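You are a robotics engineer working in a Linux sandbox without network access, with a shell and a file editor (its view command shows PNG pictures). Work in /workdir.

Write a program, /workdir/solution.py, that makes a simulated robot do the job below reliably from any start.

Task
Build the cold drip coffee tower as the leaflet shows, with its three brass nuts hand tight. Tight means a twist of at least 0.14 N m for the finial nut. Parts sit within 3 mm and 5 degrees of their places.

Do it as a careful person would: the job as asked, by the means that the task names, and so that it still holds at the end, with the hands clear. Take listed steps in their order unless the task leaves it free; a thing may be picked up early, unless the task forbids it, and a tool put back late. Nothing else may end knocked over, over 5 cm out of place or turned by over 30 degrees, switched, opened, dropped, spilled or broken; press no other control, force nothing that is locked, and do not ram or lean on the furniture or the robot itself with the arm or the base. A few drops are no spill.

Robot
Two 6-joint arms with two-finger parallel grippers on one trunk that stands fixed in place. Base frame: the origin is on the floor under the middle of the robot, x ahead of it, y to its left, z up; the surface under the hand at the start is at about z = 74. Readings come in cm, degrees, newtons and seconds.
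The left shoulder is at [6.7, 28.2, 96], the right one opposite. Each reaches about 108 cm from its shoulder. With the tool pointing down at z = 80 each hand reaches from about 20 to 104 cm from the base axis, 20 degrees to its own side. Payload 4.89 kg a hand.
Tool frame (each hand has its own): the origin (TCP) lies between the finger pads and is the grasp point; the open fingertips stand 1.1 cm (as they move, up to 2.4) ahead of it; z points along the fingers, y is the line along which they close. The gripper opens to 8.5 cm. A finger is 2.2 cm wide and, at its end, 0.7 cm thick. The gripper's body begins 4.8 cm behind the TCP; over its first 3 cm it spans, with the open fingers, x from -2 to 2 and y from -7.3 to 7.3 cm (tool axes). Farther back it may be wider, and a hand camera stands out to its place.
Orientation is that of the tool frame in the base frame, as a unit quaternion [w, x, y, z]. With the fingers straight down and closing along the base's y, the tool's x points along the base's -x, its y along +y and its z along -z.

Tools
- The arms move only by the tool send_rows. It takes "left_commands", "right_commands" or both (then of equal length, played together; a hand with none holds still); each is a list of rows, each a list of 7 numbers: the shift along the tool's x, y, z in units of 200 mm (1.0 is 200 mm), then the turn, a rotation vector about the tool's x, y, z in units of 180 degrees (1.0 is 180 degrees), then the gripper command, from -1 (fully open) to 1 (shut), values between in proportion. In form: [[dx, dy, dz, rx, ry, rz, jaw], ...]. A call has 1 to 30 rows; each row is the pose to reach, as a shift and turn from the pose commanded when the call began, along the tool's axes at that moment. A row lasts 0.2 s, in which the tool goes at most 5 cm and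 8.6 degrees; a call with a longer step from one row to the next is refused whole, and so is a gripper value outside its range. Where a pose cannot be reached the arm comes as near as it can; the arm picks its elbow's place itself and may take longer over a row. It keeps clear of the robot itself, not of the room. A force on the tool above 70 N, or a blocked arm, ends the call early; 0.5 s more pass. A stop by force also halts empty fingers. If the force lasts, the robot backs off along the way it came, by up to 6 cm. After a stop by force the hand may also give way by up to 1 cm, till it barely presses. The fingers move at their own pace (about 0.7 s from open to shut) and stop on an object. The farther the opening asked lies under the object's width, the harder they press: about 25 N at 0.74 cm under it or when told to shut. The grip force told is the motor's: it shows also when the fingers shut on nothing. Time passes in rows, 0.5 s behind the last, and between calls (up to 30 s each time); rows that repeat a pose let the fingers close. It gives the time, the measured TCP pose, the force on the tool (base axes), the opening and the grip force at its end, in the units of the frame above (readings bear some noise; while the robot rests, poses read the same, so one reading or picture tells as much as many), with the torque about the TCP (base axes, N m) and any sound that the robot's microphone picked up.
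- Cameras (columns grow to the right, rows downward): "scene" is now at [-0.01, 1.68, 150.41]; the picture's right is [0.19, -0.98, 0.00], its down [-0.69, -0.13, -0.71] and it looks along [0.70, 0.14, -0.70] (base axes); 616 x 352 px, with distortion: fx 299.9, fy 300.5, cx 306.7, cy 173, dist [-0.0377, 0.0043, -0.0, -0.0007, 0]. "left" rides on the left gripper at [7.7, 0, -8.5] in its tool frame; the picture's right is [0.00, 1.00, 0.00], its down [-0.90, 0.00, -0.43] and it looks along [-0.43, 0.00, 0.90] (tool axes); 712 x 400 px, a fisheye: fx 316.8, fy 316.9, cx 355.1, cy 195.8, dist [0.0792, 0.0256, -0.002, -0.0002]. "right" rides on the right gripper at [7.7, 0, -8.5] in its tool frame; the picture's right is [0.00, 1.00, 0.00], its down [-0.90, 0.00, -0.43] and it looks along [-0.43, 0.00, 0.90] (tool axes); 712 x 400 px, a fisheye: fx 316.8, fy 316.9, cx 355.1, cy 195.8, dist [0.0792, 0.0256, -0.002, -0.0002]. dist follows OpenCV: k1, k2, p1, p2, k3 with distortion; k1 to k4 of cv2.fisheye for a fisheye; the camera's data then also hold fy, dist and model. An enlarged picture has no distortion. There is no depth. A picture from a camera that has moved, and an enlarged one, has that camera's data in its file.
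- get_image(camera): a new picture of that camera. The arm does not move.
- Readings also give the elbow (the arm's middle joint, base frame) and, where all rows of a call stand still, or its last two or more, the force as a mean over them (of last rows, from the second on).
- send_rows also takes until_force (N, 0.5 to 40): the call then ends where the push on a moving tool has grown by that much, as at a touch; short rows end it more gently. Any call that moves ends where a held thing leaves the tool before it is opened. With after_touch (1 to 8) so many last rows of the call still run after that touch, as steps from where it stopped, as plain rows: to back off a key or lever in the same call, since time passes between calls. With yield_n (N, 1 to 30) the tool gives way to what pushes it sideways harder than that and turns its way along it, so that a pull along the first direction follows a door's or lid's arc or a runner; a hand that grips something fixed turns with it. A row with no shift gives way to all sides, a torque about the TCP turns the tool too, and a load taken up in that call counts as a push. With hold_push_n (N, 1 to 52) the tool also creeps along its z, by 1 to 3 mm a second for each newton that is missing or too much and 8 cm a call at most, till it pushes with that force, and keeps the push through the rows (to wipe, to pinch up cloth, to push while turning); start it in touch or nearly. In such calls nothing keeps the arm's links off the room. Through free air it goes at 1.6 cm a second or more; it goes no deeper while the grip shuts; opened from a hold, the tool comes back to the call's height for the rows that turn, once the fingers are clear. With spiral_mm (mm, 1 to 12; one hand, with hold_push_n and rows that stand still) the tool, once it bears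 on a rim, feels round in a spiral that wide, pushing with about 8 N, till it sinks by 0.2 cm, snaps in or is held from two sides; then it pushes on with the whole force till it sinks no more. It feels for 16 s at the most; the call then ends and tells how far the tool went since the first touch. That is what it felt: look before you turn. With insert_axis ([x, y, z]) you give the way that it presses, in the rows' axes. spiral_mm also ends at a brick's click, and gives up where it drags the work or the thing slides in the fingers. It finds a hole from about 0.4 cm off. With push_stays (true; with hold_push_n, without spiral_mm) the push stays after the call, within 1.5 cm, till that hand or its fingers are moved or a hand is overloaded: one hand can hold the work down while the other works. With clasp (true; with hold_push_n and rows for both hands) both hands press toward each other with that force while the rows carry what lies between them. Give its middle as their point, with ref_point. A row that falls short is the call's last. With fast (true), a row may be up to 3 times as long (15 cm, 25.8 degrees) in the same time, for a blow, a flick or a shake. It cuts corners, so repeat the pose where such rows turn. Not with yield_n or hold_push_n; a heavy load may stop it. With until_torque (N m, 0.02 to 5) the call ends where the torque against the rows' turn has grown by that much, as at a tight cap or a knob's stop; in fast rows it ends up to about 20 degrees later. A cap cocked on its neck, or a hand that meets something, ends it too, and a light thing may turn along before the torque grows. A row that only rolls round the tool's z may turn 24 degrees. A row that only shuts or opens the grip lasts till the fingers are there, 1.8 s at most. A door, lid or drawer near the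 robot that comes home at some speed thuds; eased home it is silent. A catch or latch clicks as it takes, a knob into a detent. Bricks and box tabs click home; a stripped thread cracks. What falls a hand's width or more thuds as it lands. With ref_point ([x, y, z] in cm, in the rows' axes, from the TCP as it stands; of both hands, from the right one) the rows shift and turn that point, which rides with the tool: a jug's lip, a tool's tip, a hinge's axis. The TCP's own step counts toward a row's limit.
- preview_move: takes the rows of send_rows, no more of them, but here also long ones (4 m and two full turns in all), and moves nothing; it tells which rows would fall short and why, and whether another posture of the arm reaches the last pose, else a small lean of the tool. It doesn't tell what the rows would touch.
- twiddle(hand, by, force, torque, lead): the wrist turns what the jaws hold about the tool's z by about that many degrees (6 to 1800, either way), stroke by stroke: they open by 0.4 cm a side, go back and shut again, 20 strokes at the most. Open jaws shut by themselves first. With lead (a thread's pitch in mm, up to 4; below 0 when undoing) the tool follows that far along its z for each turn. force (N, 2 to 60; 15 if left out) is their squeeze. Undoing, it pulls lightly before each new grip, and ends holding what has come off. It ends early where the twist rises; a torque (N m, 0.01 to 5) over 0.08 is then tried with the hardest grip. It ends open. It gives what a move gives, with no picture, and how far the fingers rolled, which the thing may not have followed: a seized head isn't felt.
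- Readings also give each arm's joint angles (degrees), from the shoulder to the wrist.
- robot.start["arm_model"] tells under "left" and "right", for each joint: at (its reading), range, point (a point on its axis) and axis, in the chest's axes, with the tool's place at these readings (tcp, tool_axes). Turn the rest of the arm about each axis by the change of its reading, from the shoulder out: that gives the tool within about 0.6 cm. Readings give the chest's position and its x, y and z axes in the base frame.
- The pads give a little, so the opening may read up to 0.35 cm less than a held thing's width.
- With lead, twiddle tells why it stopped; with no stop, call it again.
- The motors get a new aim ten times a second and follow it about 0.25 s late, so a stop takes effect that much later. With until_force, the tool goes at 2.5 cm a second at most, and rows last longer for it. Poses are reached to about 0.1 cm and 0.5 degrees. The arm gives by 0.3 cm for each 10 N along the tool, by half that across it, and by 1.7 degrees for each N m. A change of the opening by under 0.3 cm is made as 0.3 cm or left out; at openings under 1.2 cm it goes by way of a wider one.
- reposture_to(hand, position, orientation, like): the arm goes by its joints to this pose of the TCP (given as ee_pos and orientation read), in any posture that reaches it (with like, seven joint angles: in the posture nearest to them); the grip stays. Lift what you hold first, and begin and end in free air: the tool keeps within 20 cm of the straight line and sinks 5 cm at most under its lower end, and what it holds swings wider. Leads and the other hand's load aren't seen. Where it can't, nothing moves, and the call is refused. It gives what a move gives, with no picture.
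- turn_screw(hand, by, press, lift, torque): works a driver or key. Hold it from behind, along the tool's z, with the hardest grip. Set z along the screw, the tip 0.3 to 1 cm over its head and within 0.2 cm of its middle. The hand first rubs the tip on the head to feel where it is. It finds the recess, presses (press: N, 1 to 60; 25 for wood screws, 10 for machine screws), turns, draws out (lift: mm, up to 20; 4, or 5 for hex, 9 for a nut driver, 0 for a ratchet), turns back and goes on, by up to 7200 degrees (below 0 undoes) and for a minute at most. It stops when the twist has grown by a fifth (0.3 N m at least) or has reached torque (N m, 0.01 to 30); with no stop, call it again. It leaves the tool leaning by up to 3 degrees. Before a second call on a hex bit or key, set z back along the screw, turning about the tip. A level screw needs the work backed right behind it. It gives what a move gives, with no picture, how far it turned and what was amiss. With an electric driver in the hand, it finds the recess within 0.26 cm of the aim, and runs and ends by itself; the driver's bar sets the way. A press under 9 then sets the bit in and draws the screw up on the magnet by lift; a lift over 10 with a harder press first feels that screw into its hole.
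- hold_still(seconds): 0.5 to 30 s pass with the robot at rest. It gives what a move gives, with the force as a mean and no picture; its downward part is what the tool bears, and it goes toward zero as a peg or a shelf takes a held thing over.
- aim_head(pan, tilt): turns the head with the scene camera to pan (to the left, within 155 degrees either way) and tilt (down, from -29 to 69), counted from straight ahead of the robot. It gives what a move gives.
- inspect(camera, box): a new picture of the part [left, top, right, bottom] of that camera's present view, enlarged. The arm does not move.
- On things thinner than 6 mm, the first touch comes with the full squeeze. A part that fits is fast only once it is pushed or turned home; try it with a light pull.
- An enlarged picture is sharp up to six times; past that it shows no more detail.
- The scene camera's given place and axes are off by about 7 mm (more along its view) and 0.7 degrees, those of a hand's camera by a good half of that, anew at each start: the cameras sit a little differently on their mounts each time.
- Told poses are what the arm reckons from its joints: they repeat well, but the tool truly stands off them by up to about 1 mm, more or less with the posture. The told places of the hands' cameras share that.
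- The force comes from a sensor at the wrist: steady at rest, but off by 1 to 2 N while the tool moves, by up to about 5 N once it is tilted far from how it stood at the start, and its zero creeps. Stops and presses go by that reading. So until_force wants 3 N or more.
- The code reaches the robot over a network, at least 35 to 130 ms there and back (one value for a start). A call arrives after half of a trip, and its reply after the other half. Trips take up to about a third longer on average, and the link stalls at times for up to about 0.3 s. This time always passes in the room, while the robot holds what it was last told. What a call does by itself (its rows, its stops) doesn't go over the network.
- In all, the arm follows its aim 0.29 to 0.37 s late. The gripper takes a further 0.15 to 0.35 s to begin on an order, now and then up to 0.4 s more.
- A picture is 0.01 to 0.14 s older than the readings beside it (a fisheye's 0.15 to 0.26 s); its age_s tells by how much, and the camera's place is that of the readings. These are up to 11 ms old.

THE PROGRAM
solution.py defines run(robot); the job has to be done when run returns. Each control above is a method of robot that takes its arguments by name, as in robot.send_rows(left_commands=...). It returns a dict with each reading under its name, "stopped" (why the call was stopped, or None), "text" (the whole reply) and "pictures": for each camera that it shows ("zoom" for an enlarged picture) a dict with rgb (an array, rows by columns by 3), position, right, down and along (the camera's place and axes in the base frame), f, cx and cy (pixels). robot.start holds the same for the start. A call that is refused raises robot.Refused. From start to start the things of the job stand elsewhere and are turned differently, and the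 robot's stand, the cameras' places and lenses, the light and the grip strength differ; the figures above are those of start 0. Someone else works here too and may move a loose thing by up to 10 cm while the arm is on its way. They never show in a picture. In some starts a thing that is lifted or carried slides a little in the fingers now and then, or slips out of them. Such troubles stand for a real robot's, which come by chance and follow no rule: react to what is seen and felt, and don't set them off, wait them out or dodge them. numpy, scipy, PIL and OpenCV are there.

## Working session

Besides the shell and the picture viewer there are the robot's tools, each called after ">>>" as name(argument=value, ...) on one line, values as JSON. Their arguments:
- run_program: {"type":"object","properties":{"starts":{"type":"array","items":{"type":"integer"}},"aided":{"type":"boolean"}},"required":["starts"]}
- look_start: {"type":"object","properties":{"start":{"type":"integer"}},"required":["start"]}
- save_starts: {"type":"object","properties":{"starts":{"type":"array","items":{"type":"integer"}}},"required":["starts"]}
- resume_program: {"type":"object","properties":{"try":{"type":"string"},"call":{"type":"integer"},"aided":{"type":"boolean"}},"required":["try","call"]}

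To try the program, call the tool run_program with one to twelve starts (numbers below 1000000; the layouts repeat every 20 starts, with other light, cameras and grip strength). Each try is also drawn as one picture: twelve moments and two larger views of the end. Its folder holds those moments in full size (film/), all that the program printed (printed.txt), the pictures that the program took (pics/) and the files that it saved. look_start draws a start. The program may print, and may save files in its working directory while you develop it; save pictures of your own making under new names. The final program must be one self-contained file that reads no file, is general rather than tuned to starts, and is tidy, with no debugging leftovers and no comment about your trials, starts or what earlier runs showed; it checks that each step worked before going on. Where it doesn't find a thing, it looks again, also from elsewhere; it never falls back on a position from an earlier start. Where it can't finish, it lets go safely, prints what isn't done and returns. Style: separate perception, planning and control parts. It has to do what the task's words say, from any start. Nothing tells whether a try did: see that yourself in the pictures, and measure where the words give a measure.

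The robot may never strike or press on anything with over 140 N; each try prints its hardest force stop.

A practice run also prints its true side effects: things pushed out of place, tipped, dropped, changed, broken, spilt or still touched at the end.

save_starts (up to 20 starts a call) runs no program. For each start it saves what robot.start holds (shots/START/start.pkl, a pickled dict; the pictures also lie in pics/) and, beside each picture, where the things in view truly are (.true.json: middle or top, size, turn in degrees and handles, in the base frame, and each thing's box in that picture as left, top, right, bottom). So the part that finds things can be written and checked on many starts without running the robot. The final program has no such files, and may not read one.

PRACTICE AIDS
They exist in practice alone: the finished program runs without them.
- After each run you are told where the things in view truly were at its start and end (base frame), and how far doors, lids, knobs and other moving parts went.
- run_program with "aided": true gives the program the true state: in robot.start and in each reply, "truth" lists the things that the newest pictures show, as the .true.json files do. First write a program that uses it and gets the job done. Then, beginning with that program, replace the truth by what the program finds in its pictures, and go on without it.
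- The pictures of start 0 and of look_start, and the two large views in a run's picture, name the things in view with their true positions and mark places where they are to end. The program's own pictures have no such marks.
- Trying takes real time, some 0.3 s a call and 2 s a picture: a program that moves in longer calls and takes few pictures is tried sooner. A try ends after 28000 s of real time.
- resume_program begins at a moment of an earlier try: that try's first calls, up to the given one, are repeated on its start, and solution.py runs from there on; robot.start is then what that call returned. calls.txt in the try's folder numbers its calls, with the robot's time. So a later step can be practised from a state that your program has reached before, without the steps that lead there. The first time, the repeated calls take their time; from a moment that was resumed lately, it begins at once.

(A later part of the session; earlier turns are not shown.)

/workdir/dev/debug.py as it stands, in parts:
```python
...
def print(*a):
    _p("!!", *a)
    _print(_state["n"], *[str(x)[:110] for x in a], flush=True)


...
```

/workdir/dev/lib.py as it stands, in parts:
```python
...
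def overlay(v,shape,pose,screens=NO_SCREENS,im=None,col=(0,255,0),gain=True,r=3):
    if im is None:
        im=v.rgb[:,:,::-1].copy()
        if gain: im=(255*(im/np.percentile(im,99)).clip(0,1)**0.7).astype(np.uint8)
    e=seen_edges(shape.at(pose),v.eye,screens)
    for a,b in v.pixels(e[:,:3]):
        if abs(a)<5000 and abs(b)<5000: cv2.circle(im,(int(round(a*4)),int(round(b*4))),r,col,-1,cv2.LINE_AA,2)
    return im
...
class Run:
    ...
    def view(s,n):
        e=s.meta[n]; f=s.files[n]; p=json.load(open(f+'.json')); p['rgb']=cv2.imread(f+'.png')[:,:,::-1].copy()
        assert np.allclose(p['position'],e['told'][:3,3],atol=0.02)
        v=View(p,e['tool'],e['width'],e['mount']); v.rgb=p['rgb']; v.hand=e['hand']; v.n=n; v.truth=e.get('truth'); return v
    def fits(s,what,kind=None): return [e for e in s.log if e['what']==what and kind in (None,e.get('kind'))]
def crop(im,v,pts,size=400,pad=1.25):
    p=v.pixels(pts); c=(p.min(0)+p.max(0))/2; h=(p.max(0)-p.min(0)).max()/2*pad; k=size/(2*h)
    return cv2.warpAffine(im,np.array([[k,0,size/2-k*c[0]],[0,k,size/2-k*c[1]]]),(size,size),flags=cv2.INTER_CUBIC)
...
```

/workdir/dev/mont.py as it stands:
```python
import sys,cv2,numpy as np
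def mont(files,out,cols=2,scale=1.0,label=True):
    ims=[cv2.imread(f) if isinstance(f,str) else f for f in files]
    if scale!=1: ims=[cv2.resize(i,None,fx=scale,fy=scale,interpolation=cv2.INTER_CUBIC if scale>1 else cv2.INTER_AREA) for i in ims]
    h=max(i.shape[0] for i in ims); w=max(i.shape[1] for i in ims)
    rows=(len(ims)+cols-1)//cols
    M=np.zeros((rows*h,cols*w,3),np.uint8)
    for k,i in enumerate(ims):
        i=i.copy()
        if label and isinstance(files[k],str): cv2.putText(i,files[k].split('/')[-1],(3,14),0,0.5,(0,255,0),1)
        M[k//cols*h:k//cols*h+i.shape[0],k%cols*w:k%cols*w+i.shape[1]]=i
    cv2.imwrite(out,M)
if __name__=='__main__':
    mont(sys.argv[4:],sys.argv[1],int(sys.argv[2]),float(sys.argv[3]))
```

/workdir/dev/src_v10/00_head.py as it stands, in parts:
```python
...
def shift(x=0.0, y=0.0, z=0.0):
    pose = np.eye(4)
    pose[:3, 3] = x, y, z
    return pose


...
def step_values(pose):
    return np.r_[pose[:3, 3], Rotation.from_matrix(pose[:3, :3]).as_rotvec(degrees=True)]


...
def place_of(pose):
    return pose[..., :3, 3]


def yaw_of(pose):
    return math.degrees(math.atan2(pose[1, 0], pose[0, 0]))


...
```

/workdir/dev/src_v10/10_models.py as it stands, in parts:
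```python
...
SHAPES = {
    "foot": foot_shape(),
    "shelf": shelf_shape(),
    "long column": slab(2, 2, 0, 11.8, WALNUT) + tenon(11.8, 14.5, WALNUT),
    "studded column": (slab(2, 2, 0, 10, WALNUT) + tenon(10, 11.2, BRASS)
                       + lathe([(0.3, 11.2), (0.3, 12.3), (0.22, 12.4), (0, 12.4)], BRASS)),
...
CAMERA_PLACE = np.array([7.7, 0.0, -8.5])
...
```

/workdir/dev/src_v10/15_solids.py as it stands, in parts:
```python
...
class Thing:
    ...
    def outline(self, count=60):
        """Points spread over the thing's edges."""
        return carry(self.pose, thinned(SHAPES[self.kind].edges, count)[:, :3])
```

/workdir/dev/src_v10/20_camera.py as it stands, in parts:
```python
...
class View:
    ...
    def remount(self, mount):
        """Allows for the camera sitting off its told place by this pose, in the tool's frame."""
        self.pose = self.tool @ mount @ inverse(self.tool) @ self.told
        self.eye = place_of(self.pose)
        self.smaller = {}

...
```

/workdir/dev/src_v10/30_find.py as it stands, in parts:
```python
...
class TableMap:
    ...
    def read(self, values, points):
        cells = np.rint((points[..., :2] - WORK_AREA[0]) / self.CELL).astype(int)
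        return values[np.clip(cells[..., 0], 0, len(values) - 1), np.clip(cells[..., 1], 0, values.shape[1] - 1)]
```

>>> run_program(starts=[92,93,94,95,96,97,98,99])

```text
start 92: the program ran to its end; ended at 1779 s after 657 calls; force stops 0; side effects: none; picture: runs/054_start92/film.png
truly, at the start (base frame, cm): tower foot middle [82.4, 10.7, 75.7], turned 93.0 degrees; long column middle [91.4, -19.1, 82.2], turned -71.0 degrees; studded column middle [85.7, -21.1, 81.2], turned -71.0 degrees; long column middle [93.0, -24.1, 82.2], turned -71.0 degrees; studded column middle [87.3, -26.0, 81.2], turned -71.0 degrees; long column middle [94.7, -29.0, 82.2], turned -71.0 degrees; studded column middle [89.0, -30.9, 81.2], turned -71.0 degrees; tower shelf middle [68.0, 33.6, 76.0], turned -20.0 degrees; tower shelf middle [88.2, 33.6, 76.0], turned 92.0 degrees; carafe middle [83.3, 47.5, 78.0], turned -166.0 degrees; carafe funnel middle [79.7, 61.3, 75.0], turned -129.0 degrees; filter holder middle [68.4, 57.6, 75.5], turned -60.0 degrees; filter disc middle [94.2, -8.8, 75.1], turned -135.0 degrees; amber grounds barrel middle [67.7, 8.0, 76.9], turned -60.0 degrees; drip spreader middle [65.9, -21.3, 74.8], turned -77.0 degrees; drip valve middle [70.3, -7.9, 75.7], turned 128.0 degrees
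truly, at the end (base frame, cm): tower foot middle [72.7, 6.5, 75.7], turned 88.0 degrees; long column middle [67.4, 6.6, 83.2], turned -2.0 degrees; studded column middle [76.9, 11.7, 95.2], turned -90.0 degrees; long column middle [76.6, 1.0, 83.2], turned 87.0 degrees; studded column middle [76.6, 1.0, 95.2], turned 86.0 degrees; long column middle [76.9, 11.7, 83.2], turned -2.0 degrees; studded column middle [67.4, 6.6, 95.2], turned -1.0 degrees; tower shelf middle [72.0, 6.5, 99.6], turned 88.0 degrees; tower shelf middle [72.1, 6.5, 88.4], turned 88.0 degrees; carafe middle [73.6, 6.4, 80.0], turned 161.0 degrees; carafe funnel middle [73.7, 6.4, 84.1], turned -160.0 degrees; filter holder middle [73.6, 6.4, 89.0], turned -92.0 degrees; filter disc middle [73.5, 6.3, 90.5], turned -127.0 degrees; amber grounds barrel middle [73.6, 6.4, 92.7], turned -81.0 degrees; drip spreader middle [73.7, 6.4, 95.7], turned -59.0 degrees; drip valve middle [73.6, 6.4, 100.5], turned 96.0 degrees
72 Setback: the fingers didn't get hold of the foot
657 The tower stands, with its three nuts tight.

start 93: the program ran to its end; ended at 1882 s after 688 calls; force stops 0; side effects: none; picture: runs/054_start93/film.png
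truly, at the start (base frame, cm): tower foot middle [79.0, 24.2, 75.7], turned 101.0 degrees; long column middle [84.8, -3.6, 82.2], turned -82.0 degrees; studded column middle [78.8, -4.5, 81.2], turned -82.0 degrees; long column middle [85.5, -8.8, 82.2], turned -82.0 degrees; studded column middle [79.6, -9.6, 81.2], turned -82.0 degrees; long column middle [86.3, -13.9, 82.2], turned -82.0 degrees; studded column middle [80.3, -14.8, 81.2], turned -82.0 degrees; tower shelf middle [74.8, 43.1, 76.0], turned -83.0 degrees; tower shelf middle [92.6, 43.5, 76.0], turned -85.0 degrees; carafe middle [89.2, 62.0, 78.0], turned -75.0 degrees; carafe funnel middle [79.3, 57.1, 75.0], turned -17.0 degrees; filter holder middle [69.0, 62.7, 75.5], turned -178.0 degrees; filter disc middle [65.2, 29.8, 75.1], turned -151.0 degrees; amber grounds barrel middle [99.3, -9.7, 76.9], turned 167.0 degrees; drip spreader middle [76.9, -24.4, 74.8], turned 132.0 degrees; drip valve middle [104.9, 8.7, 75.7], turned 103.0 degrees
truly, at the end (base frame, cm): tower foot middle [71.3, 20.8, 75.7], turned 110.0 degrees; long column middle [77.0, 17.1, 83.2], turned -72.0 degrees; studded column middle [66.3, 19.0, 95.2], turned 22.0 degrees; long column middle [73.3, 27.2, 83.2], turned -160.0 degrees; studded column middle [76.9, 17.1, 95.2], turned -71.0 degrees; long column middle [66.3, 19.0, 83.2], turned -70.0 degrees; studded column middle [73.3, 27.2, 95.2], turned -69.0 degrees; tower shelf middle [70.7, 20.6, 88.4], turned 110.0 degrees; tower shelf middle [70.7, 20.6, 99.6], turned 109.0 degrees; carafe middle [72.2, 21.1, 80.0], turned -105.0 degrees; carafe funnel middle [72.2, 21.0, 84.1], turned -58.0 degrees; filter holder middle [72.2, 21.1, 89.0], turned 172.0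 degrees; filter disc middle [72.2, 21.1, 90.5], turned -140.0 degrees; amber grounds barrel middle [72.2, 21.1, 92.7], turned -165.0 degrees; drip spreader middle [72.2, 21.1, 95.7], turned 170.0 degrees; drip valve middle [72.2, 21.1, 100.5], turned 150.0 degrees
121 Setback: the long column slipped out of the fingers
688 The tower stands, with its three nuts tight.

start 94: the program ran to its end; ended at 3314 s after 1262 calls; force stops 0; side effects: none; picture: runs/054_start94/film.png
truly, at the start (base frame, cm): tower foot middle [78.4, 20.0, 75.7], turned -91.0 degrees; long column middle [81.3, -9.4, 82.2], turned -72.0 degrees; studded column middle [75.6, -11.3, 81.2], turned -72.0 degrees; long column middle [82.9, -14.4, 82.2], turned -72.0 degrees; studded column middle [77.2, -16.3, 81.2], turned -72.0 degrees; long column middle [84.5, -19.3, 82.2], turned -72.0 degrees; studded column middle [78.8, -21.2, 81.2], turned -72.0 degrees; tower shelf middle [70.0, 37.0, 76.0], turned -90.0 degrees; tower shelf middle [87.8, 38.0, 76.0], turned -88.0 degrees; carafe middle [77.6, 53.8, 78.0], turned -94.0 degrees; carafe funnel middle [65.3, 51.8, 75.0], turned 117.0 degrees; filter holder middle [92.7, 53.2, 75.5], turned 127.0 degrees; filter disc middle [94.5, -17.9, 75.1], turned -9.0 degrees; amber grounds barrel middle [65.8, 5.9, 76.9], turned -40.0 degrees; drip spreader middle [90.4, -30.5, 74.8], turned 153.0 degrees; drip valve middle [95.9, 15.2, 75.7], turned -68.0 degrees
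truly, at the end (base frame, cm): tower foot middle [71.1, 16.0, 75.7], turned -101.0 degrees; long column middle [68.1, 22.0, 83.3], turned -101.0 degrees; studded column middle [76.3, 14.9, 95.2], turned -11.0 degrees; long column middle [76.3, 14.9, 83.2], turned 169.0 degrees; studded column middle [68.1, 22.0, 95.2], turned -9.0 degrees; long column middle [66.0, 11.4, 83.2], turned 79.0 degrees; studded column middle [66.1, 11.5, 95.2], turned 79.0 degrees; tower shelf middle [71.7, 15.8, 99.6], turned -101.0 degrees; tower shelf middle [71.7, 15.8, 88.4], turned -101.0 degrees; carafe middle [70.2, 16.1, 80.0], turned -126.0 degrees; carafe funnel middle [70.2, 16.0, 84.1], turned 79.0 degrees; filter holder middle [70.1, 16.1, 89.0], turned 93.0 degrees; filter disc middle [70.1, 16.2, 90.5], turned 23.0 degrees; amber grounds barrel middle [70.2, 16.1, 92.7], turned -31.0 degrees; drip spreader middle [70.2, 16.1, 95.7], turned -172.0 degrees; drip valve middle [70.2, 16.0, 100.5], turned 29.0 degrees
209 Setback: the long column slipped out of the fingers
314 Setback: the long column doesn't go home
424 Setback: the long column doesn't go home
536 Setback: the long column doesn't go home
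811 Setback: the fingers didn't get hold of the nut
1262 The tower stands, with its three nuts tight.

start 95: the program ran to its end; ended at 1923 s after 719 calls; force stops 0; side effects: none; picture: runs/054_start95/film.png
truly, at the start (base frame, cm): tower foot middle [86.7, 20.0, 75.7], turned -90.0 degrees; long column middle [90.0, -14.8, 82.2], turned -88.0 degrees; studded column middle [84.0, -14.9, 81.2], turned -88.0 degrees; long column middle [90.2, -19.9, 82.2], turned -88.0 degrees; studded column middle [84.2, -20.1, 81.2], turned -88.0 degrees; long column middle [90.3, -25.1, 82.2], turned -88.0 degrees; studded column middle [84.3, -25.3, 81.2], turned -88.0 degrees; tower shelf middle [73.8, 39.4, 76.0], turned 81.0 degrees; tower shelf middle [97.5, 37.0, 76.0], turned -89.0 degrees; carafe middle [92.3, 52.1, 78.0], turned -89.0 degrees; carafe funnel middle [89.2, 61.9, 75.0], turned 163.0 degrees; filter holder middle [70.7, 60.5, 75.5], turned -36.0 degrees; filter disc middle [73.4, -29.5, 75.1], turned -134.0 degrees; amber grounds barrel middle [103.6, -18.0, 76.9], turned -123.0 degrees; drip spreader middle [71.9, -15.7, 74.8], turned 114.0 degrees; drip valve middle [68.6, 8.2, 75.7], turned -143.0 degrees
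truly, at the end (base frame, cm): tower foot middle [75.7, 9.9, 75.7], turned -95.0 degrees; long column middle [72.1, 15.6, 83.2], turned -5.0 degrees; studded column middle [71.1, 4.8, 95.2], turned -97.0 degrees; long column middle [81.0, 9.4, 83.2], turned 175.0 degrees; studded column middle [72.1, 15.5, 95.2], turned -95.0 degrees; long column middle [71.1, 4.8, 83.2], turned -96.0 degrees; studded column middle [80.9, 9.4, 95.2], turned -95.0 degrees; tower shelf middle [76.3, 9.8, 88.4], turned -95.0 degrees; tower shelf middle [76.3, 9.8, 99.6], turned -95.0 degrees; carafe middle [74.8, 9.9, 80.0], turned -124.0 degrees; carafe funnel middle [74.8, 9.9, 84.1], turned 128.0 degrees; filter holder middle [74.7, 10.0, 89.0], turned -71.0 degrees; filter disc middle [74.7, 10.0, 90.5], turned -99.0 degrees; amber grounds barrel middle [74.7, 10.0, 92.7], turned -108.0 degrees; drip spreader middle [74.7, 10.0, 95.7], turned 129.0 degrees; drip valve middle [74.8, 9.9, 100.5], turned -87.0 degrees
123 Setback: the fingers didn't get hold of the carafe
655 Setback: the shelf isn't where it should be
719 The tower stands, with its three nuts tight.

start 96: the program ran to its end; ended at 1750 s after 637 calls; force stops 0; side effects: none; picture: runs/054_start96/film.png
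truly, at the start (base frame, cm): tower foot middle [78.2, 14.4, 75.7], turned -96.0 degrees; long column middle [85.3, -17.7, 82.2], turned -86.0 degrees; studded column middle [79.3, -18.1, 81.2], turned -86.0 degrees; long column middle [85.7, -22.9, 82.2], turned -86.0 degrees; studded column middle [79.7, -23.3, 81.2], turned -86.0 degrees; long column middle [86.0, -28.1, 82.2], turned -86.0 degrees; studded column middle [80.0, -28.5, 81.2], turned -86.0 degrees; tower shelf middle [70.0, 36.8, 76.0], turned 180.0 degrees; tower shelf middle [93.6, 34.3, 76.0], turned -81.0 degrees; carafe middle [87.6, 60.1, 78.0], turned -109.0 degrees; carafe funnel middle [91.1, 48.3, 75.0], turned -57.0 degrees; filter holder middle [74.2, 58.4, 75.5], turned 137.0 degrees; filter disc middle [64.5, 8.0, 75.1], turned -96.0 degrees; amber grounds barrel middle [68.9, -32.9, 76.9], turned 76.0 degrees; drip spreader middle [76.2, -9.1, 74.8], turned 158.0 degrees; drip valve middle [100.8, -16.5, 75.7], turned 87.0 degrees
truly, at the end (base frame, cm): tower foot middle [75.1, 11.9, 75.7], turned -98.0 degrees; long column middle [71.7, 17.8, 83.2], turned -97.0 degrees; studded column middle [71.8, 17.8, 95.2], turned -96.0 degrees; long column middle [80.3, 11.2, 83.2], turned -99.0 degrees; studded column middle [80.3, 11.2, 95.2], turned -101.0 degrees; long column middle [70.3, 7.1, 83.2], turned 80.0 degrees; studded column middle [70.4, 7.1, 95.2], turned 80.0 degrees; tower shelf middle [75.7, 11.9, 88.4], turned -98.0 degrees; tower shelf middle [75.7, 11.8, 99.6], turned -98.0 degrees; carafe middle [74.2, 12.1, 80.0], turned -147.0 degrees; carafe funnel middle [74.2, 12.1, 84.1], turned -75.0 degrees; filter holder middle [74.2, 12.1, 89.0], turned 109.0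 degrees; filter disc middle [74.1, 12.1, 90.5], turned -104.0 degrees; amber grounds barrel middle [74.1, 12.1, 92.7], turned 109.0 degrees; drip spreader middle [74.1, 12.2, 95.7], turned -170.0 degrees; drip valve middle [74.1, 12.0, 100.5], turned 129.0 degrees
637 The tower stands, with its three nuts tight.

start 97: the program ran to its end; ended at 2094 s after 734 calls; force stops 0; side effects: none; picture: runs/054_start97/film.png
truly, at the start (base frame, cm): tower foot middle [82.6, 3.4, 75.7], turned -89.0 degrees; long column middle [87.2, -25.9, 82.2], turned -87.0 degrees; studded column middle [81.2, -26.2, 81.2], turned -87.0 degrees; long column middle [87.4, -31.1, 82.2], turned -87.0 degrees; studded column middle [81.4, -31.4, 81.2], turned -87.0 degrees; long column middle [87.6, -36.3, 82.2], turned -87.0 degrees; studded column middle [81.7, -36.6, 81.2], turned -87.0 degrees; tower shelf middle [68.1, 29.6, 75.7], turned 107.0 degrees; tower shelf middle [87.5, 23.7, 76.0], turned -94.0 degrees; carafe middle [94.7, 38.8, 78.0], turned 153.0 degrees; carafe funnel middle [82.9, 35.7, 75.0], turned -4.0 degrees; filter holder middle [71.7, 45.1, 75.5], turned -179.0 degrees; filter disc middle [82.7, -11.4, 75.1], turned -69.0 degrees; amber grounds barrel middle [104.7, -32.6, 76.9], turned -59.0 degrees; drip spreader middle [77.9, -46.0, 74.8], turned 67.0 degrees; drip valve middle [62.1, -12.6, 75.7], turned 101.0 degrees
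truly, at the end (base frame, cm): tower foot middle [74.3, 1.2, 75.7], turned -49.0 degrees; long column middle [67.7, 2.6, 83.2], turned -138.0 degrees; studded column middle [78.3, 4.7, 95.2], turned -49.0 degrees; long column middle [78.3, 4.7, 83.2], turned 41.0 degrees; studded column middle [67.7, 2.6, 95.2], turned -45.0 degrees; long column middle [74.8, -5.5, 83.2], turned -48.0 degrees; studded column middle [74.8, -5.5, 95.2], turned -48.0 degrees; tower shelf middle [74.8, 1.7, 99.6], turned -49.0 degrees; tower shelf middle [74.8, 1.6, 88.4], turned -49.0 degrees; carafe middle [73.6, 0.6, 80.0], turned 125.0 degrees; carafe funnel middle [73.5, 0.6, 84.1], turned -92.0 degrees; filter holder middle [73.6, 0.6, 89.0], turned 152.0 degrees; filter disc middle [73.6, 0.6, 90.5], turned -87.0 degrees; amber grounds barrel middle [73.5, 0.6, 92.7], turned -38.0 degrees; drip spreader middle [73.6, 0.6, 95.7], turned 89.0 degrees; drip valve middle [73.7, 0.7, 100.5], turned 122.0 degrees
295 Setback: the shelf slipped out of the fingers
504 Setback: the nut slipped out of the fingers
617 A studded column stands 4 degrees out of square.
643 A studded column stands 6 degrees out of square.
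734 The tower stands, with its three nuts tight.

start 98: the program ran to its end; ended at 1818 s after 657 calls; force stops 0; side effects: none; picture: runs/054_start98/film.png
truly, at the start (base frame, cm): tower foot middle [81.9, 3.1, 75.7], turned -89.0 degrees; long column middle [80.9, -21.8, 82.2], turned -72.0 degrees; studded column middle [75.1, -23.6, 81.2], turned -72.0 degrees; long column middle [82.4, -26.7, 82.2], turned -72.0 degrees; studded column middle [76.7, -28.5, 81.2], turned -72.0 degrees; long column middle [84.0, -31.7, 82.2], turned -72.0 degrees; studded column middle [78.3, -33.5, 81.2], turned -72.0 degrees; tower shelf middle [70.3, 23.3, 76.0], turned -89.0 degrees; tower shelf middle [86.5, 19.5, 76.0], turned 178.0 degrees; carafe middle [88.8, 49.7, 78.0], turned 114.0 degrees; carafe funnel middle [72.6, 45.9, 75.0], turned -57.0 degrees; filter holder middle [83.0, 35.2, 75.5], turned -68.0 degrees; filter disc middle [87.7, -12.1, 75.1], turned -30.0 degrees; amber grounds barrel middle [98.0, -4.8, 76.9], turned 110.0 degrees; drip spreader middle [96.7, -30.1, 74.8], turned 80.0 degrees; drip valve middle [67.4, -9.3, 75.7], turned -57.0 degrees
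truly, at the end (base frame, cm): tower foot middle [73.3, -4.0, 75.7], turned -98.0 degrees; long column middle [70.0, 1.9, 83.2], turned -7.0 degrees; studded column middle [70.0, 1.9, 95.2], turned -6.0 degrees; long column middle [68.5, -8.7, 83.2], turned 81.0 degrees; studded column middle [68.5, -8.7, 95.2], turned 81.0 degrees; long column middle [78.5, -4.7, 83.2], turned -7.0 degrees; studded column middle [78.5, -4.7, 95.2], turned -6.0 degrees; tower shelf middle [73.9, -4.0, 88.4], turned -98.0 degrees; tower shelf middle [73.9, -4.0, 99.6], turned -98.0 degrees; carafe middle [72.3, -3.8, 80.0], turned 76.0 degrees; carafe funnel middle [72.3, -3.9, 84.1], turned -95.0 degrees; filter holder middle [72.3, -3.8, 89.0], turned -76.0 degrees; filter disc middle [72.3, -3.8, 90.5], turned -88.0 degrees; amber grounds barrel middle [72.3, -3.8, 92.7], turned 82.0 degrees; drip spreader middle [72.3, -3.8, 95.7], turned 102.0 degrees; drip valve middle [72.3, -3.8, 100.5], turned -86.0 degrees
657 The tower stands, with its three nuts tight.

start 99: the program ran to its end; ended at 1959 s after 732 calls; force stops 0; side effects: none; picture: runs/054_start99/film.png
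truly, at the start (base frame, cm): tower foot middle [89.6, 9.8, 75.7], turned 6.0 degrees; long column middle [86.0, -18.8, 82.2], turned -90.0 degrees; studded column middle [80.0, -18.8, 81.2], turned -90.0 degrees; long column middle [86.0, -24.0, 82.2], turned -90.0 degrees; studded column middle [80.0, -24.0, 81.2], turned -90.0 degrees; long column middle [86.0, -29.2, 82.2], turned -90.0 degrees; studded column middle [80.0, -29.2, 81.2], turned -90.0 degrees; tower shelf middle [67.4, 29.8, 76.0], turned 100.0 degrees; tower shelf middle [90.8, 32.5, 76.0], turned 106.0 degrees; carafe middle [94.2, 49.8, 78.0], turned -33.0 degrees; carafe funnel middle [71.4, 55.1, 75.0], turned 1.0 degrees; filter holder middle [80.8, 57.0, 75.5], turned -62.0 degrees; filter disc middle [79.7, -9.2, 75.1], turned 133.0 degrees; amber grounds barrel middle [79.6, -37.8, 76.9], turned -145.0 degrees; drip spreader middle [66.2, -27.1, 74.8], turned 52.0 degrees; drip valve middle [95.1, -13.5, 75.7], turned 84.0 degrees
truly, at the end (base frame, cm): tower foot middle [74.1, 4.2, 75.7], turned -15.0 degrees; long column middle [78.2, -1.2, 83.2], turned 164.0 degrees; studded column middle [67.8, 1.6, 95.2], turned 164.0 degrees; long column middle [67.8, 1.6, 83.2], turned 165.0 degrees; studded column middle [78.2, -1.2, 95.2], turned 164.0 degrees; long column middle [75.4, 9.2, 83.2], turned -15.0 degrees; studded column middle [75.5, 9.2, 95.2], turned -14.0 degrees; tower shelf middle [74.3, 4.7, 88.4], turned -15.0 degrees; tower shelf middle [74.2, 4.7, 99.6], turned -15.0 degrees; carafe middle [73.8, 3.2, 80.0], turned -57.0 degrees; carafe funnel middle [73.7, 3.3, 84.1], turned -37.0 degrees; filter holder middle [73.9, 3.2, 89.0], turned -127.0 degrees; filter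 disc middle [73.9, 3.2, 90.5], turned 100.0 degrees; amber grounds barrel middle [74.0, 3.2, 92.7], turned -79.0 degrees; drip spreader middle [74.0, 3.2, 95.7], turned 78.0 degrees; drip valve middle [73.8, 3.2, 100.5], turned 90.0 degrees
458 Setback: the nut isn't where it should be
679 Setback: the lid slipped out of the fingers
701 Setback: the lid slipped out of the fingers
732 The tower stands, with its three nuts tight.
```

```bash
cd /workdir; awk '/slipped out/{p=1} p' runs/054_start94/debug.txt | grep -v "feel#\|carry#" | cut -c1-190 | awk '/peck/{n++; if(n%8!=1) next} {print}' | head -110
```

```text
!! Setback: the long column slipped out of the fingers
   search long column from [ 84.46 -19.24  91.84]
   strayed long column [213, 217, 220] cpu=65 ['at [ 84.56 -19.36  82.25] tilt 0 score 0.28', 'at [ 84.56 -19.36  82.25] tilt 0 score 0.28', 'at [ 84.56 -19.36  82.25] tilt 0 score 0.27']
   see#223 long column at [ 84.54 -19.27  75.  ] moved [-0.02  0.08  0.  ] rot [-0.   -0.    0.02] score 0.96
[223 t=576 cpu=66] FIT long column right pitch 0 from [ 84.54 -19.27  75.  ] to [66.06 11.07 76.  ]
   see#226 long column at [ 84.57 -19.35  75.  ] moved [ 0.03 -0.08  0.  ] rot [-0.    0.    0.21] score 0.96
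   grip 0.90 -> 2.01 30N F [-0.7 -0.2  0.9]
   held#233 long column slip [-0.05 -0.01 -0.03  0.08  0.31 -0.03] score 0.84
   see#233 foot* at [70.13 15.99 74.  ] moved [-0.08  0.26  0.  ] rot [-0.    0.    0.47] score 0.41
   proud 1.52 side [ 0.02 -0.1 ]
   peck 1.16 at [66.08 11.49 77.16]
   see#246 long column* at [66.   11.56 76.  ] moved [-0.02  0.26  0.  ] rot [-0.   -0.    0.33] score 0.91
[246 t=639 cpu=67] FIT long column left pitch 15 from [81.31 -9.33 75.  ] to [68.11 21.91 76.  ]
   see#250 long column at [80.94 -9.99 75.  ] moved [-0.37 -0.67  0.  ] rot [ 0.   -0.   -3.62] score 0.51
   grip 0.90 -> 2.01 28N F [ 0.5 -0.4  0.8]
   held#257 long column slip [ 0.04  0.13  0.01  0.02  0.14 -0.  ] score 0.18
   see#257 foot* at [70.29 15.82 74.  ] moved [ 0.16 -0.17 -0.  ] rot [ 0.  0. -0.] score 0.32
   proud 0.93 side [0.09 0.11]
   peck 2.25 at [68.27 21.58 78.25]
   follow#274 miss [-0.02 -0.05  0.07  1.19  0.01  0.19]
   held#276 long column slip [ 0.05 -0.06  0.01 -0.07  1.05  0.09] score 0.20
   see#276 foot* at [70.29 15.81 74.  ] moved [ 0.   -0.01 -0.  ] rot [ 0.   -0.   -0.06] score 0.30
   proud 0.97 side [0.03 0.13]
   follow#295 miss [ 0.01 -0.01  0.04  1.12 -0.11 -0.26]
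   held#297 long column slip [-0.01 -0.06  0.01 -0.01 -1.13 -0.02] score 0.19
   see#297 foot* at [70.27 15.81 74.  ] moved [-0.01 -0.01 -0.  ] rot [ 0.   -0.    0.07] score 0.32
   proud 0.97 side [0.05 0.12]
   peck 0.95 at [68.37 21.8  76.95]
   follow#314 miss [ 0.1  -0.05 -0.03  1.11 -0.34 -0.14]
!! Setback: the long column doesn't go home
   held#316 long column slip [-0.01  0.14 -0.02 -0.03  0.58  0.07] score 0.21
   proud 0.98 side [-0.05  0.01]
   see#321 long column at [71.35  0.02 74.  ] moved [ 0.15 -0.38  0.  ] rot [ 0.    0.   -3.42] score 0.53
[321 t=822 cpu=70] FIT long column left pitch 0 from [71.35  0.02 74.  ] to [76.41 14.59 76.  ]
   see#323 long column at [71.27 -0.   74.  ] moved [-0.08 -0.02  0.  ] rot [0.   0.   0.84] score 0.57
   grip 0.90 -> 2.01 26N F [-0.7  0.6  0.8]
   held#329 long column slip [-0.07 -0.14 -0.02 -0.06  1.03  0.02] score 0.13
   see#329 foot* at [70.23 15.86 74.  ] moved [-0.05  0.05 -0.  ] rot [ 0.    0.   -0.51] score 0.47
   proud 1.50 side [-0.05  0.01]
   peck 1.52 at [76.21 14.73 77.52]
   held#348 long column slip [ 0.07 -0.06  0.04 -0.08 -1.5   0.02] score 0.14
   see#348 foot* at [70.25 15.86 74.  ] moved [ 0.02 -0.   -0.  ] rot [0. 0. 0.] score 0.45
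   proud 1.49 side [ 0.1  -0.05]
   peck 1.51 at [76.24 14.54 77.51]
   peck 1.51 at [76.2  14.44 77.51]
   held#387 long column slip [-0.01 -0.12 -0.01 -0.04  1.88  0.01] score 0.15
   see#387 foot* at [70.24 15.86 74.  ] moved [-0.01 -0.   -0.  ] rot [0.   0.   0.03] score 0.46
   proud 1.50 side [-0.02 -0.03]
   peck 1.50 at [76.36 14.43 77.5 ]
   peck 1.53 at [76.15 14.4  77.53]
!! Setback: the long column doesn't go home
   held#426 long column slip [-0.06 -0.13 -0.02 -0.1   0.89  0.01] score 0.15
   proud 0.00 side [-0.03  0.02]
   see#433 long column at [70.85 -0.09 74.  ] moved [-0.35 -0.49 -0.  ] rot [ 0.   -0.   -3.93] score 0.49
[433 t=1090 cpu=72] FIT long column left pitch 0 from [70.85 -0.09 74.  ] to [68.27 21.79 76.  ]
   see#435 long column at [70.83 -0.14 74.  ] moved [-0.02 -0.05  0.  ] rot [0.   0.   0.19] score 0.62
   grip 0.90 -> 2.01 27N F [-1.1  1.3  0.1]
   held#441 long column slip [ 0.09 -0.13  0.04 -0.08  0.21  0.02] score 0.16
   see#441 foot* at [70.36 16.13 74.  ] moved [ 0.12  0.28 -0.  ] rot [-0.    0.    0.07] score 0.49
   proud 1.70 side [-0.01  0.01]
   peck 1.68 at [68.31 21.99 77.68]
   held#460 long column slip [ 0.01  0.07 -0.   -0.03  0.83  0.05] score 0.10
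   see#460 foot* at [70.35 16.14 74.  ] moved [-0.  0. -0.] rot [-0.    0.   -0.01] score 0.50
   proud 1.67 side [0.03 0.07]
   peck 1.68 at [68.63 22.04 77.68]
   peck 1.66 at [68.42 21.89 77.66]
   held#499 long column slip [-0.02  0.11 -0.01  0.01  0.67  0.03] score 0.13
   see#499 foot* at [70.33 16.16 74.  ] moved [-0.02  0.02 -0.  ] rot [-0.    0.   -0.03] score 0.51
   proud 1.66 side [0.01 0.1 ]
   peck 1.69 at [68.58 22.04 77.69]
   peck 1.67 at [68.48 21.96 77.67]
!! Setback: the long column doesn't go home
   held#538 long column slip [ 0.03 -0.05  0.01 -0.01  0.09 -0.01] score 0.28
   proud 0.17 side [0.08 0.07]
   see#545 long column at [71.4  -0.02 74.  ] moved [ 0.2  -0.42  0.  ] rot [ 0.    0.   -1.96] score 0.52
[545 t=1358 cpu=75] FIT long column left pitch 0 from [71.4  -0.02 74.  ] to [68.36 22.09 76.  ]
   see#547 long column at [71.39 -0.04 74.  ] moved [-0.01 -0.02  0.  ] rot [ 0.    0.   -0.88] score 0.60
   grip 0.90 -> 2.01 27N F [-0.1  1.1  1. ]
   held#554 long column slip [-0.03 -0.07 -0.    0.   -0.04 -0.  ] score 0.26
   see#554 foot* at [70.1  15.95 74.  ] moved [-0.23 -0.2   0.  ] rot [ 0.   -0.    1.65] score 0.29
   proud -0.02 side [ 0.03 -0.07]
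   see#561 long column* at [67.7  21.76 76.  ] moved [-0.25 -0.06  0.  ] rot [-0.   -0.    0.96] score 0.43
   see#564 long column* at [67.82 21.66 76.  ] moved [-0.14 -0.17 -0.  ] rot [-0.    0.    0.85] score 0.44
   see#568 long column* at [67.83 22.03 76.  ] moved [-0.13  0.21 -0.  ] rot [-0.   -0.    1.06] score 0.35
   see#574 long column* at [68.06 22.08 76.  ] moved [ 0.1   0.25 -0.  ] rot [-0.    0.    0.19] score 0.91
[574 t=1435 cpu=76] FIT long column right pitch -15 from [ 82.91 -14.27  75.  ] to [76.25 14.87 76.  ]
   see#577 long column at [ 82.67 -14.36  75.  ] moved [-0.25 -0.09  0.  ] rot [-0.    0.    2.21] score 0.96
   grip 0.90 -> 2.01 30N F [0.2 0.2 1.5]
   held#584 long column slip [-0.32  0.04  1.31  0.08 -0.81  0.07] score 0.71
   see#584 foot* at [70.14 16.2  74.  ] moved [ 0.04  0.25 -0.  ] rot [ 0.    0.   -0.99] score 0.80
   proud 1.51 side [-0.    0.07]
   see#599 long column* at [76.24 15.   76.  ] moved [-0.04 -0.01  0.  ] rot [ 0.   -0.    0.16] score 0.96
[599 t=1506 cpu=77] FIT shelf left pitch 0 from [86.46 37.83 75.15] to [70.14 16.2  87.8 ]
   see#603 foot* at [70.24 15.93 74.  ] moved [ 0.1  -0.27 -0.  ] rot [-0.    0.   -0.59] score 0.42
   see#605 shelf at [86.51 37.52 75.22] moved [ 0.05 -0.31  0.07] rot [0.43 0.3  0.28] score 0.91
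   grip 4.35 -> 5.39 30N F [-1.   1.2  1.3]
   held#611 shelf slip [-0.21 -0.01  0.02  0.2  -0.62 -1.1 ] score 0.46
   proud 2.56 side [ 0.1  -0.01]
   see#622 shelf at [70.24 15.71 87.75] moved [-0.   -0.22 -0.05] rot [ 0.04  0.62 -0.05] score 0.68
[622 t=1571 cpu=79] FIT filter holder left pitch 0 from [92.66 52.9  74.  ] to [70.24 15.71 87.5 ]
   see#624 filter holder at [93.13 52.77 74.  ] moved [ 0.47 -0.13 -0.  ] rot [-0.  0.  0.] score 0.74
   tumbled#624 at [93.14 52.76 75.55] tilt 0 score 0.71
   grip 4.90 -> 5.92 26N F [-0.1  0.5  1.2]
   held#631 filter holder slip [ 0.05 -0.11  0.02  0.    0.1   0.  ] score 0.30
   see#631 shelf* at [70.31 15.6  87.8 ] moved [ 0.06 -0.11 -0.  ] rot [-0.   -0.   -0.01] score 0.74
   proud -0.04 side [0.05 0.1 ]
   see#638 filter holder* at [70.37 15.44 87.5 ] moved [ 0.06 -0.16 -0.  ] rot [ 0.  0. -0.] score 0.72
[638 t=1611 cpu=80] FIT filter disc right pitch 15 from [ 94.46 -17.9   74.  ] to [70.31 15.6  89.4 ]
   see#642 filter disc at [ 94.52 -17.84  74.  ] moved [0.06 0.06 0.  ] rot [ 0. -0. -0.] score 0.89
   grip 0.10 -> 1.15 30N F [-0.4 -0.1  1.6]
```

```bash
cd /workdir && grep -B14 -A12 "shelf isn't where" runs/054_start95/debug.txt | grep -v "feel#" | cut -c1-190; echo ======; grep -n "skew\|TIGHTEN" runs/054_start9*/debug.txt | grep skew | awk '{print $1,$3}' | sed 's/runs.054_//; s/.debug.txt:[0-9]*://' | tr '\n' ';'
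```

```text
   held#637 valve slip [-0.02  0.1  -0.01 -0.01  0.    0.01] score 0.65
   see#637 shelf* at [74.64  9.96 99.  ] moved [ 0.06 -0.1  -0.  ] rot [ 0.    0.   -0.09] score 0.87
   proud 0.01 side [0.05 0.05]
   see#644 valve* at [74.63 10.03 98.8 ] moved [-0.    0.07  0.  ] rot [-0.  0.  0.] score 0.80
[644 t=1727 cpu=69] FIT water glass left pitch 30 from [105.56  22.    74.  ] to [ 74.64   9.96 100.6 ]
   see#648 water glass at [105.35  22.06  74.  ] moved [-0.21  0.06 -0.  ] rot [-0.  0.  0.] score 0.48
   grip 4.80 -> 5.80 29N F [ 0.7 -0.3  0.7]
   carry#654 t=1759.0 [104.  22. 101.] [ 88.  13. 101.] [ 88.  13. 114.] [ 74.  10. 114.]
   held#655 water glass slip [-0.01  0.05  0.01 -0.   -0.11  0.01] score 0.35
   see#655 shelf* at [74.69  9.87 99.  ] moved [ 0.05 -0.09 -0.  ] rot [0.   0.   0.15] score 0.48
   see#655 shelf* at [74.69  9.87 99.  ] moved [ 0.05 -0.09 -0.  ] rot [0.   0.   0.15] score 0.48
!! Setback: the shelf isn't where it should be
   carry#656 t=1766.0 [ 75.  -4. 114.] [ 75.  -4. 101.] [ 73.  -9. 101.] [73. -9. 87.]
   held#657 water glass slip [-0.01 -0.01  0.    0.01 -0.1  -0.02] score 0.45
   proud 0.05 side [ 0.03 -0.02]
   see#664 water glass at [73.77 -9.3  74.  ] moved [ 0.17 -0.1  -0.  ] rot [0. 0. 0.] score 0.47
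   see#667 shelf* at [74.76  9.89 99.  ] moved [ 0.13 -0.06 -0.  ] rot [0.   0.   0.31] score 0.99
[667 t=1786 cpu=71] FIT water glass right pitch 15 from [73.77 -9.3  74.  ] to [ 74.76   9.89 100.6 ]
   see#670 water glass at [73.83 -9.3  74.  ] moved [ 0.06  0.   -0.  ] rot [0. 0. 0.] score 0.53
   grip 4.80 -> 5.75 29N F [ 0.4 -1.4  0.7]
   carry#676 t=1816.7 [74. -9. 85.] [76. -6. 85.] [ 76.  -6. 113.] [ 75.  10. 113.] [ 75.  10. 114.]
======
start92 1.8;start92 -2.6;start92 0.9;start93 1.6;start93 1.7;start93 -0.9;start94 1.3;start94 1.8;start94 0.7;start95 0.8;start95 -2.0;start95 -0.5;start96 1.4;start96 -2.9;start96 -1.6;start97 0.3;start97 -0.3;start97 -3.9;start97 5.6;start97 3.1;start98 1.9;start98 1.2;start98 -0.0;start99 1.3;start99 -1.0;start99 -1.1;
```

```bash
cd /workdir && head -60 runs/054_start94/debug.txt | grep -v "feel#" | cut -c1-200 | head -40; echo; grep -h "mount" runs/04[078]*/debug.txt runs/054*/debug.txt | awk '{print $NF}' | sort -n | tr '\n' ' '
```

```text
   TEXT 30 right hand out of reach, approached as far as the arm can: row 27 (row 27: the arm would meet the other arm; short by 2.6 cm and 0.0 degrees)
   follow#31 miss [ 3.63  0.09  3.64 -0.12 -0.26  0.2 ]
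   TEXT 33 right hand out of reach, approached as far as the arm can: row 1 (row 1: the arm would meet the other arm; short by 0.5 cm and 2.0 degrees)
   follow#34 miss [-19.67  20.53  23.03  71.71 -10.65  96.68]
   mount [24, 27, 29, 32, 35] [-0.01 -0.38 -0.39  0.01 -0.05  0.11] foot [77.44 20.02 74.02] -90.61 score 0.67
   TEXT 36 right hand out of reach, approached as far as the arm can: row 1 (row 1: the arm would meet the other arm; short by 1.0 cm and 1.0 degrees)
   TEXT 37 right hand out of reach, approached as far as the arm can: row 1 (row 1: the arm would meet the other arm; short by 2.5 cm and 0.0 degrees)
   follow#37 miss [-11.85  81.32  16.83  11.66 -44.26  28.55]
   TEXT 38 left hand out of reach, approached as far as the arm can: row 1 (row 1: the arm would meet the other arm; short by 1.0 cm and 0.0 degrees)
   follow#38 miss [ 40.7   29.83  -7.62  -0.09 -11.77  -0.24]
   TEXT 40 right hand out of reach, approached as far as the arm can: row 1 (row 1: the arm would meet the other arm; short by 1.0 cm and 1.0 degrees)
   TEXT 41 right hand out of reach, approached as far as the arm can: row 1 (row 1: the arm would meet the other arm; short by 2.5 cm and 0.0 degrees)
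   follow#41 miss [-11.85  81.32  16.82  11.66 -44.26  28.55]
   TEXT 42 left hand out of reach, approached as far as the arm can: row 1 (row 1: the arm would meet the other arm; short by 0.9 cm and 0.0 degrees)
   follow#43 miss [-47.27  -9.89  -8.74  10.44   3.27 144.52]
   TEXT 45 right hand out of reach, approached as far as the arm can: row 2 (row 2: the arm would meet the other arm; short by 1.8 cm and 1.0 degrees)
   TEXT 46 right hand out of reach, approached as far as the arm can: row 1 (row 1: the arm would meet the other arm; short by 2.5 cm and 0.0 degrees)
   follow#46 miss [-12.67  80.47  16.85  12.6  -43.63  28.17]
   TEXT 47 left hand out of reach, approached as far as the arm can: row 1 (row 1: the arm would meet the other arm; short by 1.0 cm and 0.0 degrees)
   follow#47 miss [ -0.4  -33.87 -27.21 -37.24  33.7  -89.67]
   mount [39, 44, 48, 52, 55] [-0.62 -0.57 -0.02 -0.68  0.08  0.67] foot [77.43 19.93 74.01] -91.21 score 0.45
stock foot[77. 20.]0.58 rack[ 80. -15.]1.00 shelf[69. 37.]0.59 shelf[86. 38.]0.48 carafe[78. 54.]0.42 funnel[65. 52.]0.47 filter[93. 53.]0.58 filter[ 94. -18.]0.57 barrel[66.  6.]0.36 spread[ 90. -31.
[55 t=121 cpu=38] PARK barrel right pitch 0 from [65.66  5.94 74.  ] to [ 68.8 -21.2  74. ]
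   see#60 barrel at [65.85  5.93 74.  ] moved [ 0.19 -0.01 -0.  ] rot [ 0. -0.  0.] score 0.85
   grip 4.10 -> 5.21 29N F [-0.5 -0.1  0.7]
   carry#65 t=177.1 [66.  6. 86.] [ 69. -21.  86.] [ 69. -21.  83.]
   held#66 barrel slip [-0.02  0.05  0.   -0.01 -0.29  0.01] score 0.72
   proud 0.06 side [0.04 0.  ]
   see#73 barrel at [ 68.86 -21.2   74.  ] moved [ 0.06 -0.   -0.  ] rot [-0. -0. -0.] score 0.86
[73 t=190 cpu=39] PARK nut left pitch 30 from [67.76 13.74 74.  ] to [73.6  -4.4  73.98]
   see#76 nut at [68.   13.06 74.  ] moved [ 0.24 -0.68 -0.  ] rot [ 0. -0. -0.] score 0.96
   grip 1.10 -> 2.11 28N F [ 1.1 -1.1  1.9]
   carry#81 t=220.4 [71.  4. 81.] [71.  4. 89.] [73. -4. 89.] [73. -4. 81.]
   held#82 nut slip [-0.04 -0.1  -0.01 -0.01  0.12  0.03] score 0.58
   proud 0.05 side [ 0.02 -0.  ]
   see#89 nut at [73.62 -4.78 73.98] moved [ 0.02 -0.38  0.  ] rot [ 0. -0. -0.] score 0.96
[89] TOW from [77.38 19.92 74.  ] to [73.38 17.43 74.  ]
   see#91 foot at [77.07 19.64 74.  ] moved [-0.31 -0.28  0.  ] rot [ 0.   -0.    0.86] score 0.60
   grip -0.10 -> 0.99 30N F [ 9.3 -0.4  0.3]
   see#98 foot at [73.38 18.01 74.  ] moved [-0.    0.58  0.  ] rot [ 0.   -0.   -1.29] score 0.61

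one one one one one one one one one one one one one one one one one one one one one one one one one one one one one one one one one one one one one one one one one one one one one one one one one one one one one one one one one one one one one one one one one one one one one one one one one one one one one one one one one one one one one one one one one one one one one one one one one one one one one 0.45 0.50 0.56 0.58 0.59 0.59 0.59 0.59 0.60 0.60 0.60 0.60 0.61 0.61 0.61 0.61 0.61 0.61 0.62 0.62 0.62 0.62 0.62 0.62 0.62 0.62 0.62 0.63 0.63 0.63 0.63 0.64 0.64 0.64 0.64 0.65 0.65 0.65 0.65 0.65 0.65 0.65 0.65 0.65 0.65 0.66 0.66 0.66 0.67 0.67 0.67 0.67 0.67 0.68 0.68 0.68 0.68 0.69 0.69 0.69 0.70 0.70 0.70 0.71 
```

```bash
cd /workdir && cat > /tmp/t.py <<'E'
exec(open('/workdir/dev/lib.py').read())
R=Run(54,94)
ims=[]
for e in R.fits('mount'):
    print(e['ns'], step_values(shift(*-CAMERA_PLACE)@e['mount']@shift(*CAMERA_PLACE)), place_of(e['pose']), yaw_of(e['pose']), 'prior', place_of(e['prior']), yaw_of(e['prior']))
    for n in e['ns']:
        v=R.view(n); v.remount(e['mount'])
        ims.append(crop(overlay(v,SHAPES['foot'],e['pose'],r=5),v,Thing('foot',e['pose']).outline(),380,1.1))
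cv2.imwrite('/tmp/m.png',np.vstack([np.hstack(ims[i:i+5]) for i in range(0,len(ims),5)]))
E
python /tmp/t.py
```

```text
[24, 27, 29, 32, 35] [-0.013 -0.377 -0.388  0.006 -0.052  0.114] [77.444 20.022 74.016] -90.60814289000005 prior [77.38 19.36 74.  ] -90.00000000000001
[39, 44, 48, 52, 55] [-0.618 -0.57  -0.016 -0.681  0.076  0.672] [77.432 19.931 74.009] -91.21342068259322 prior [77.444 20.022 74.016] -90.60814289000005
```

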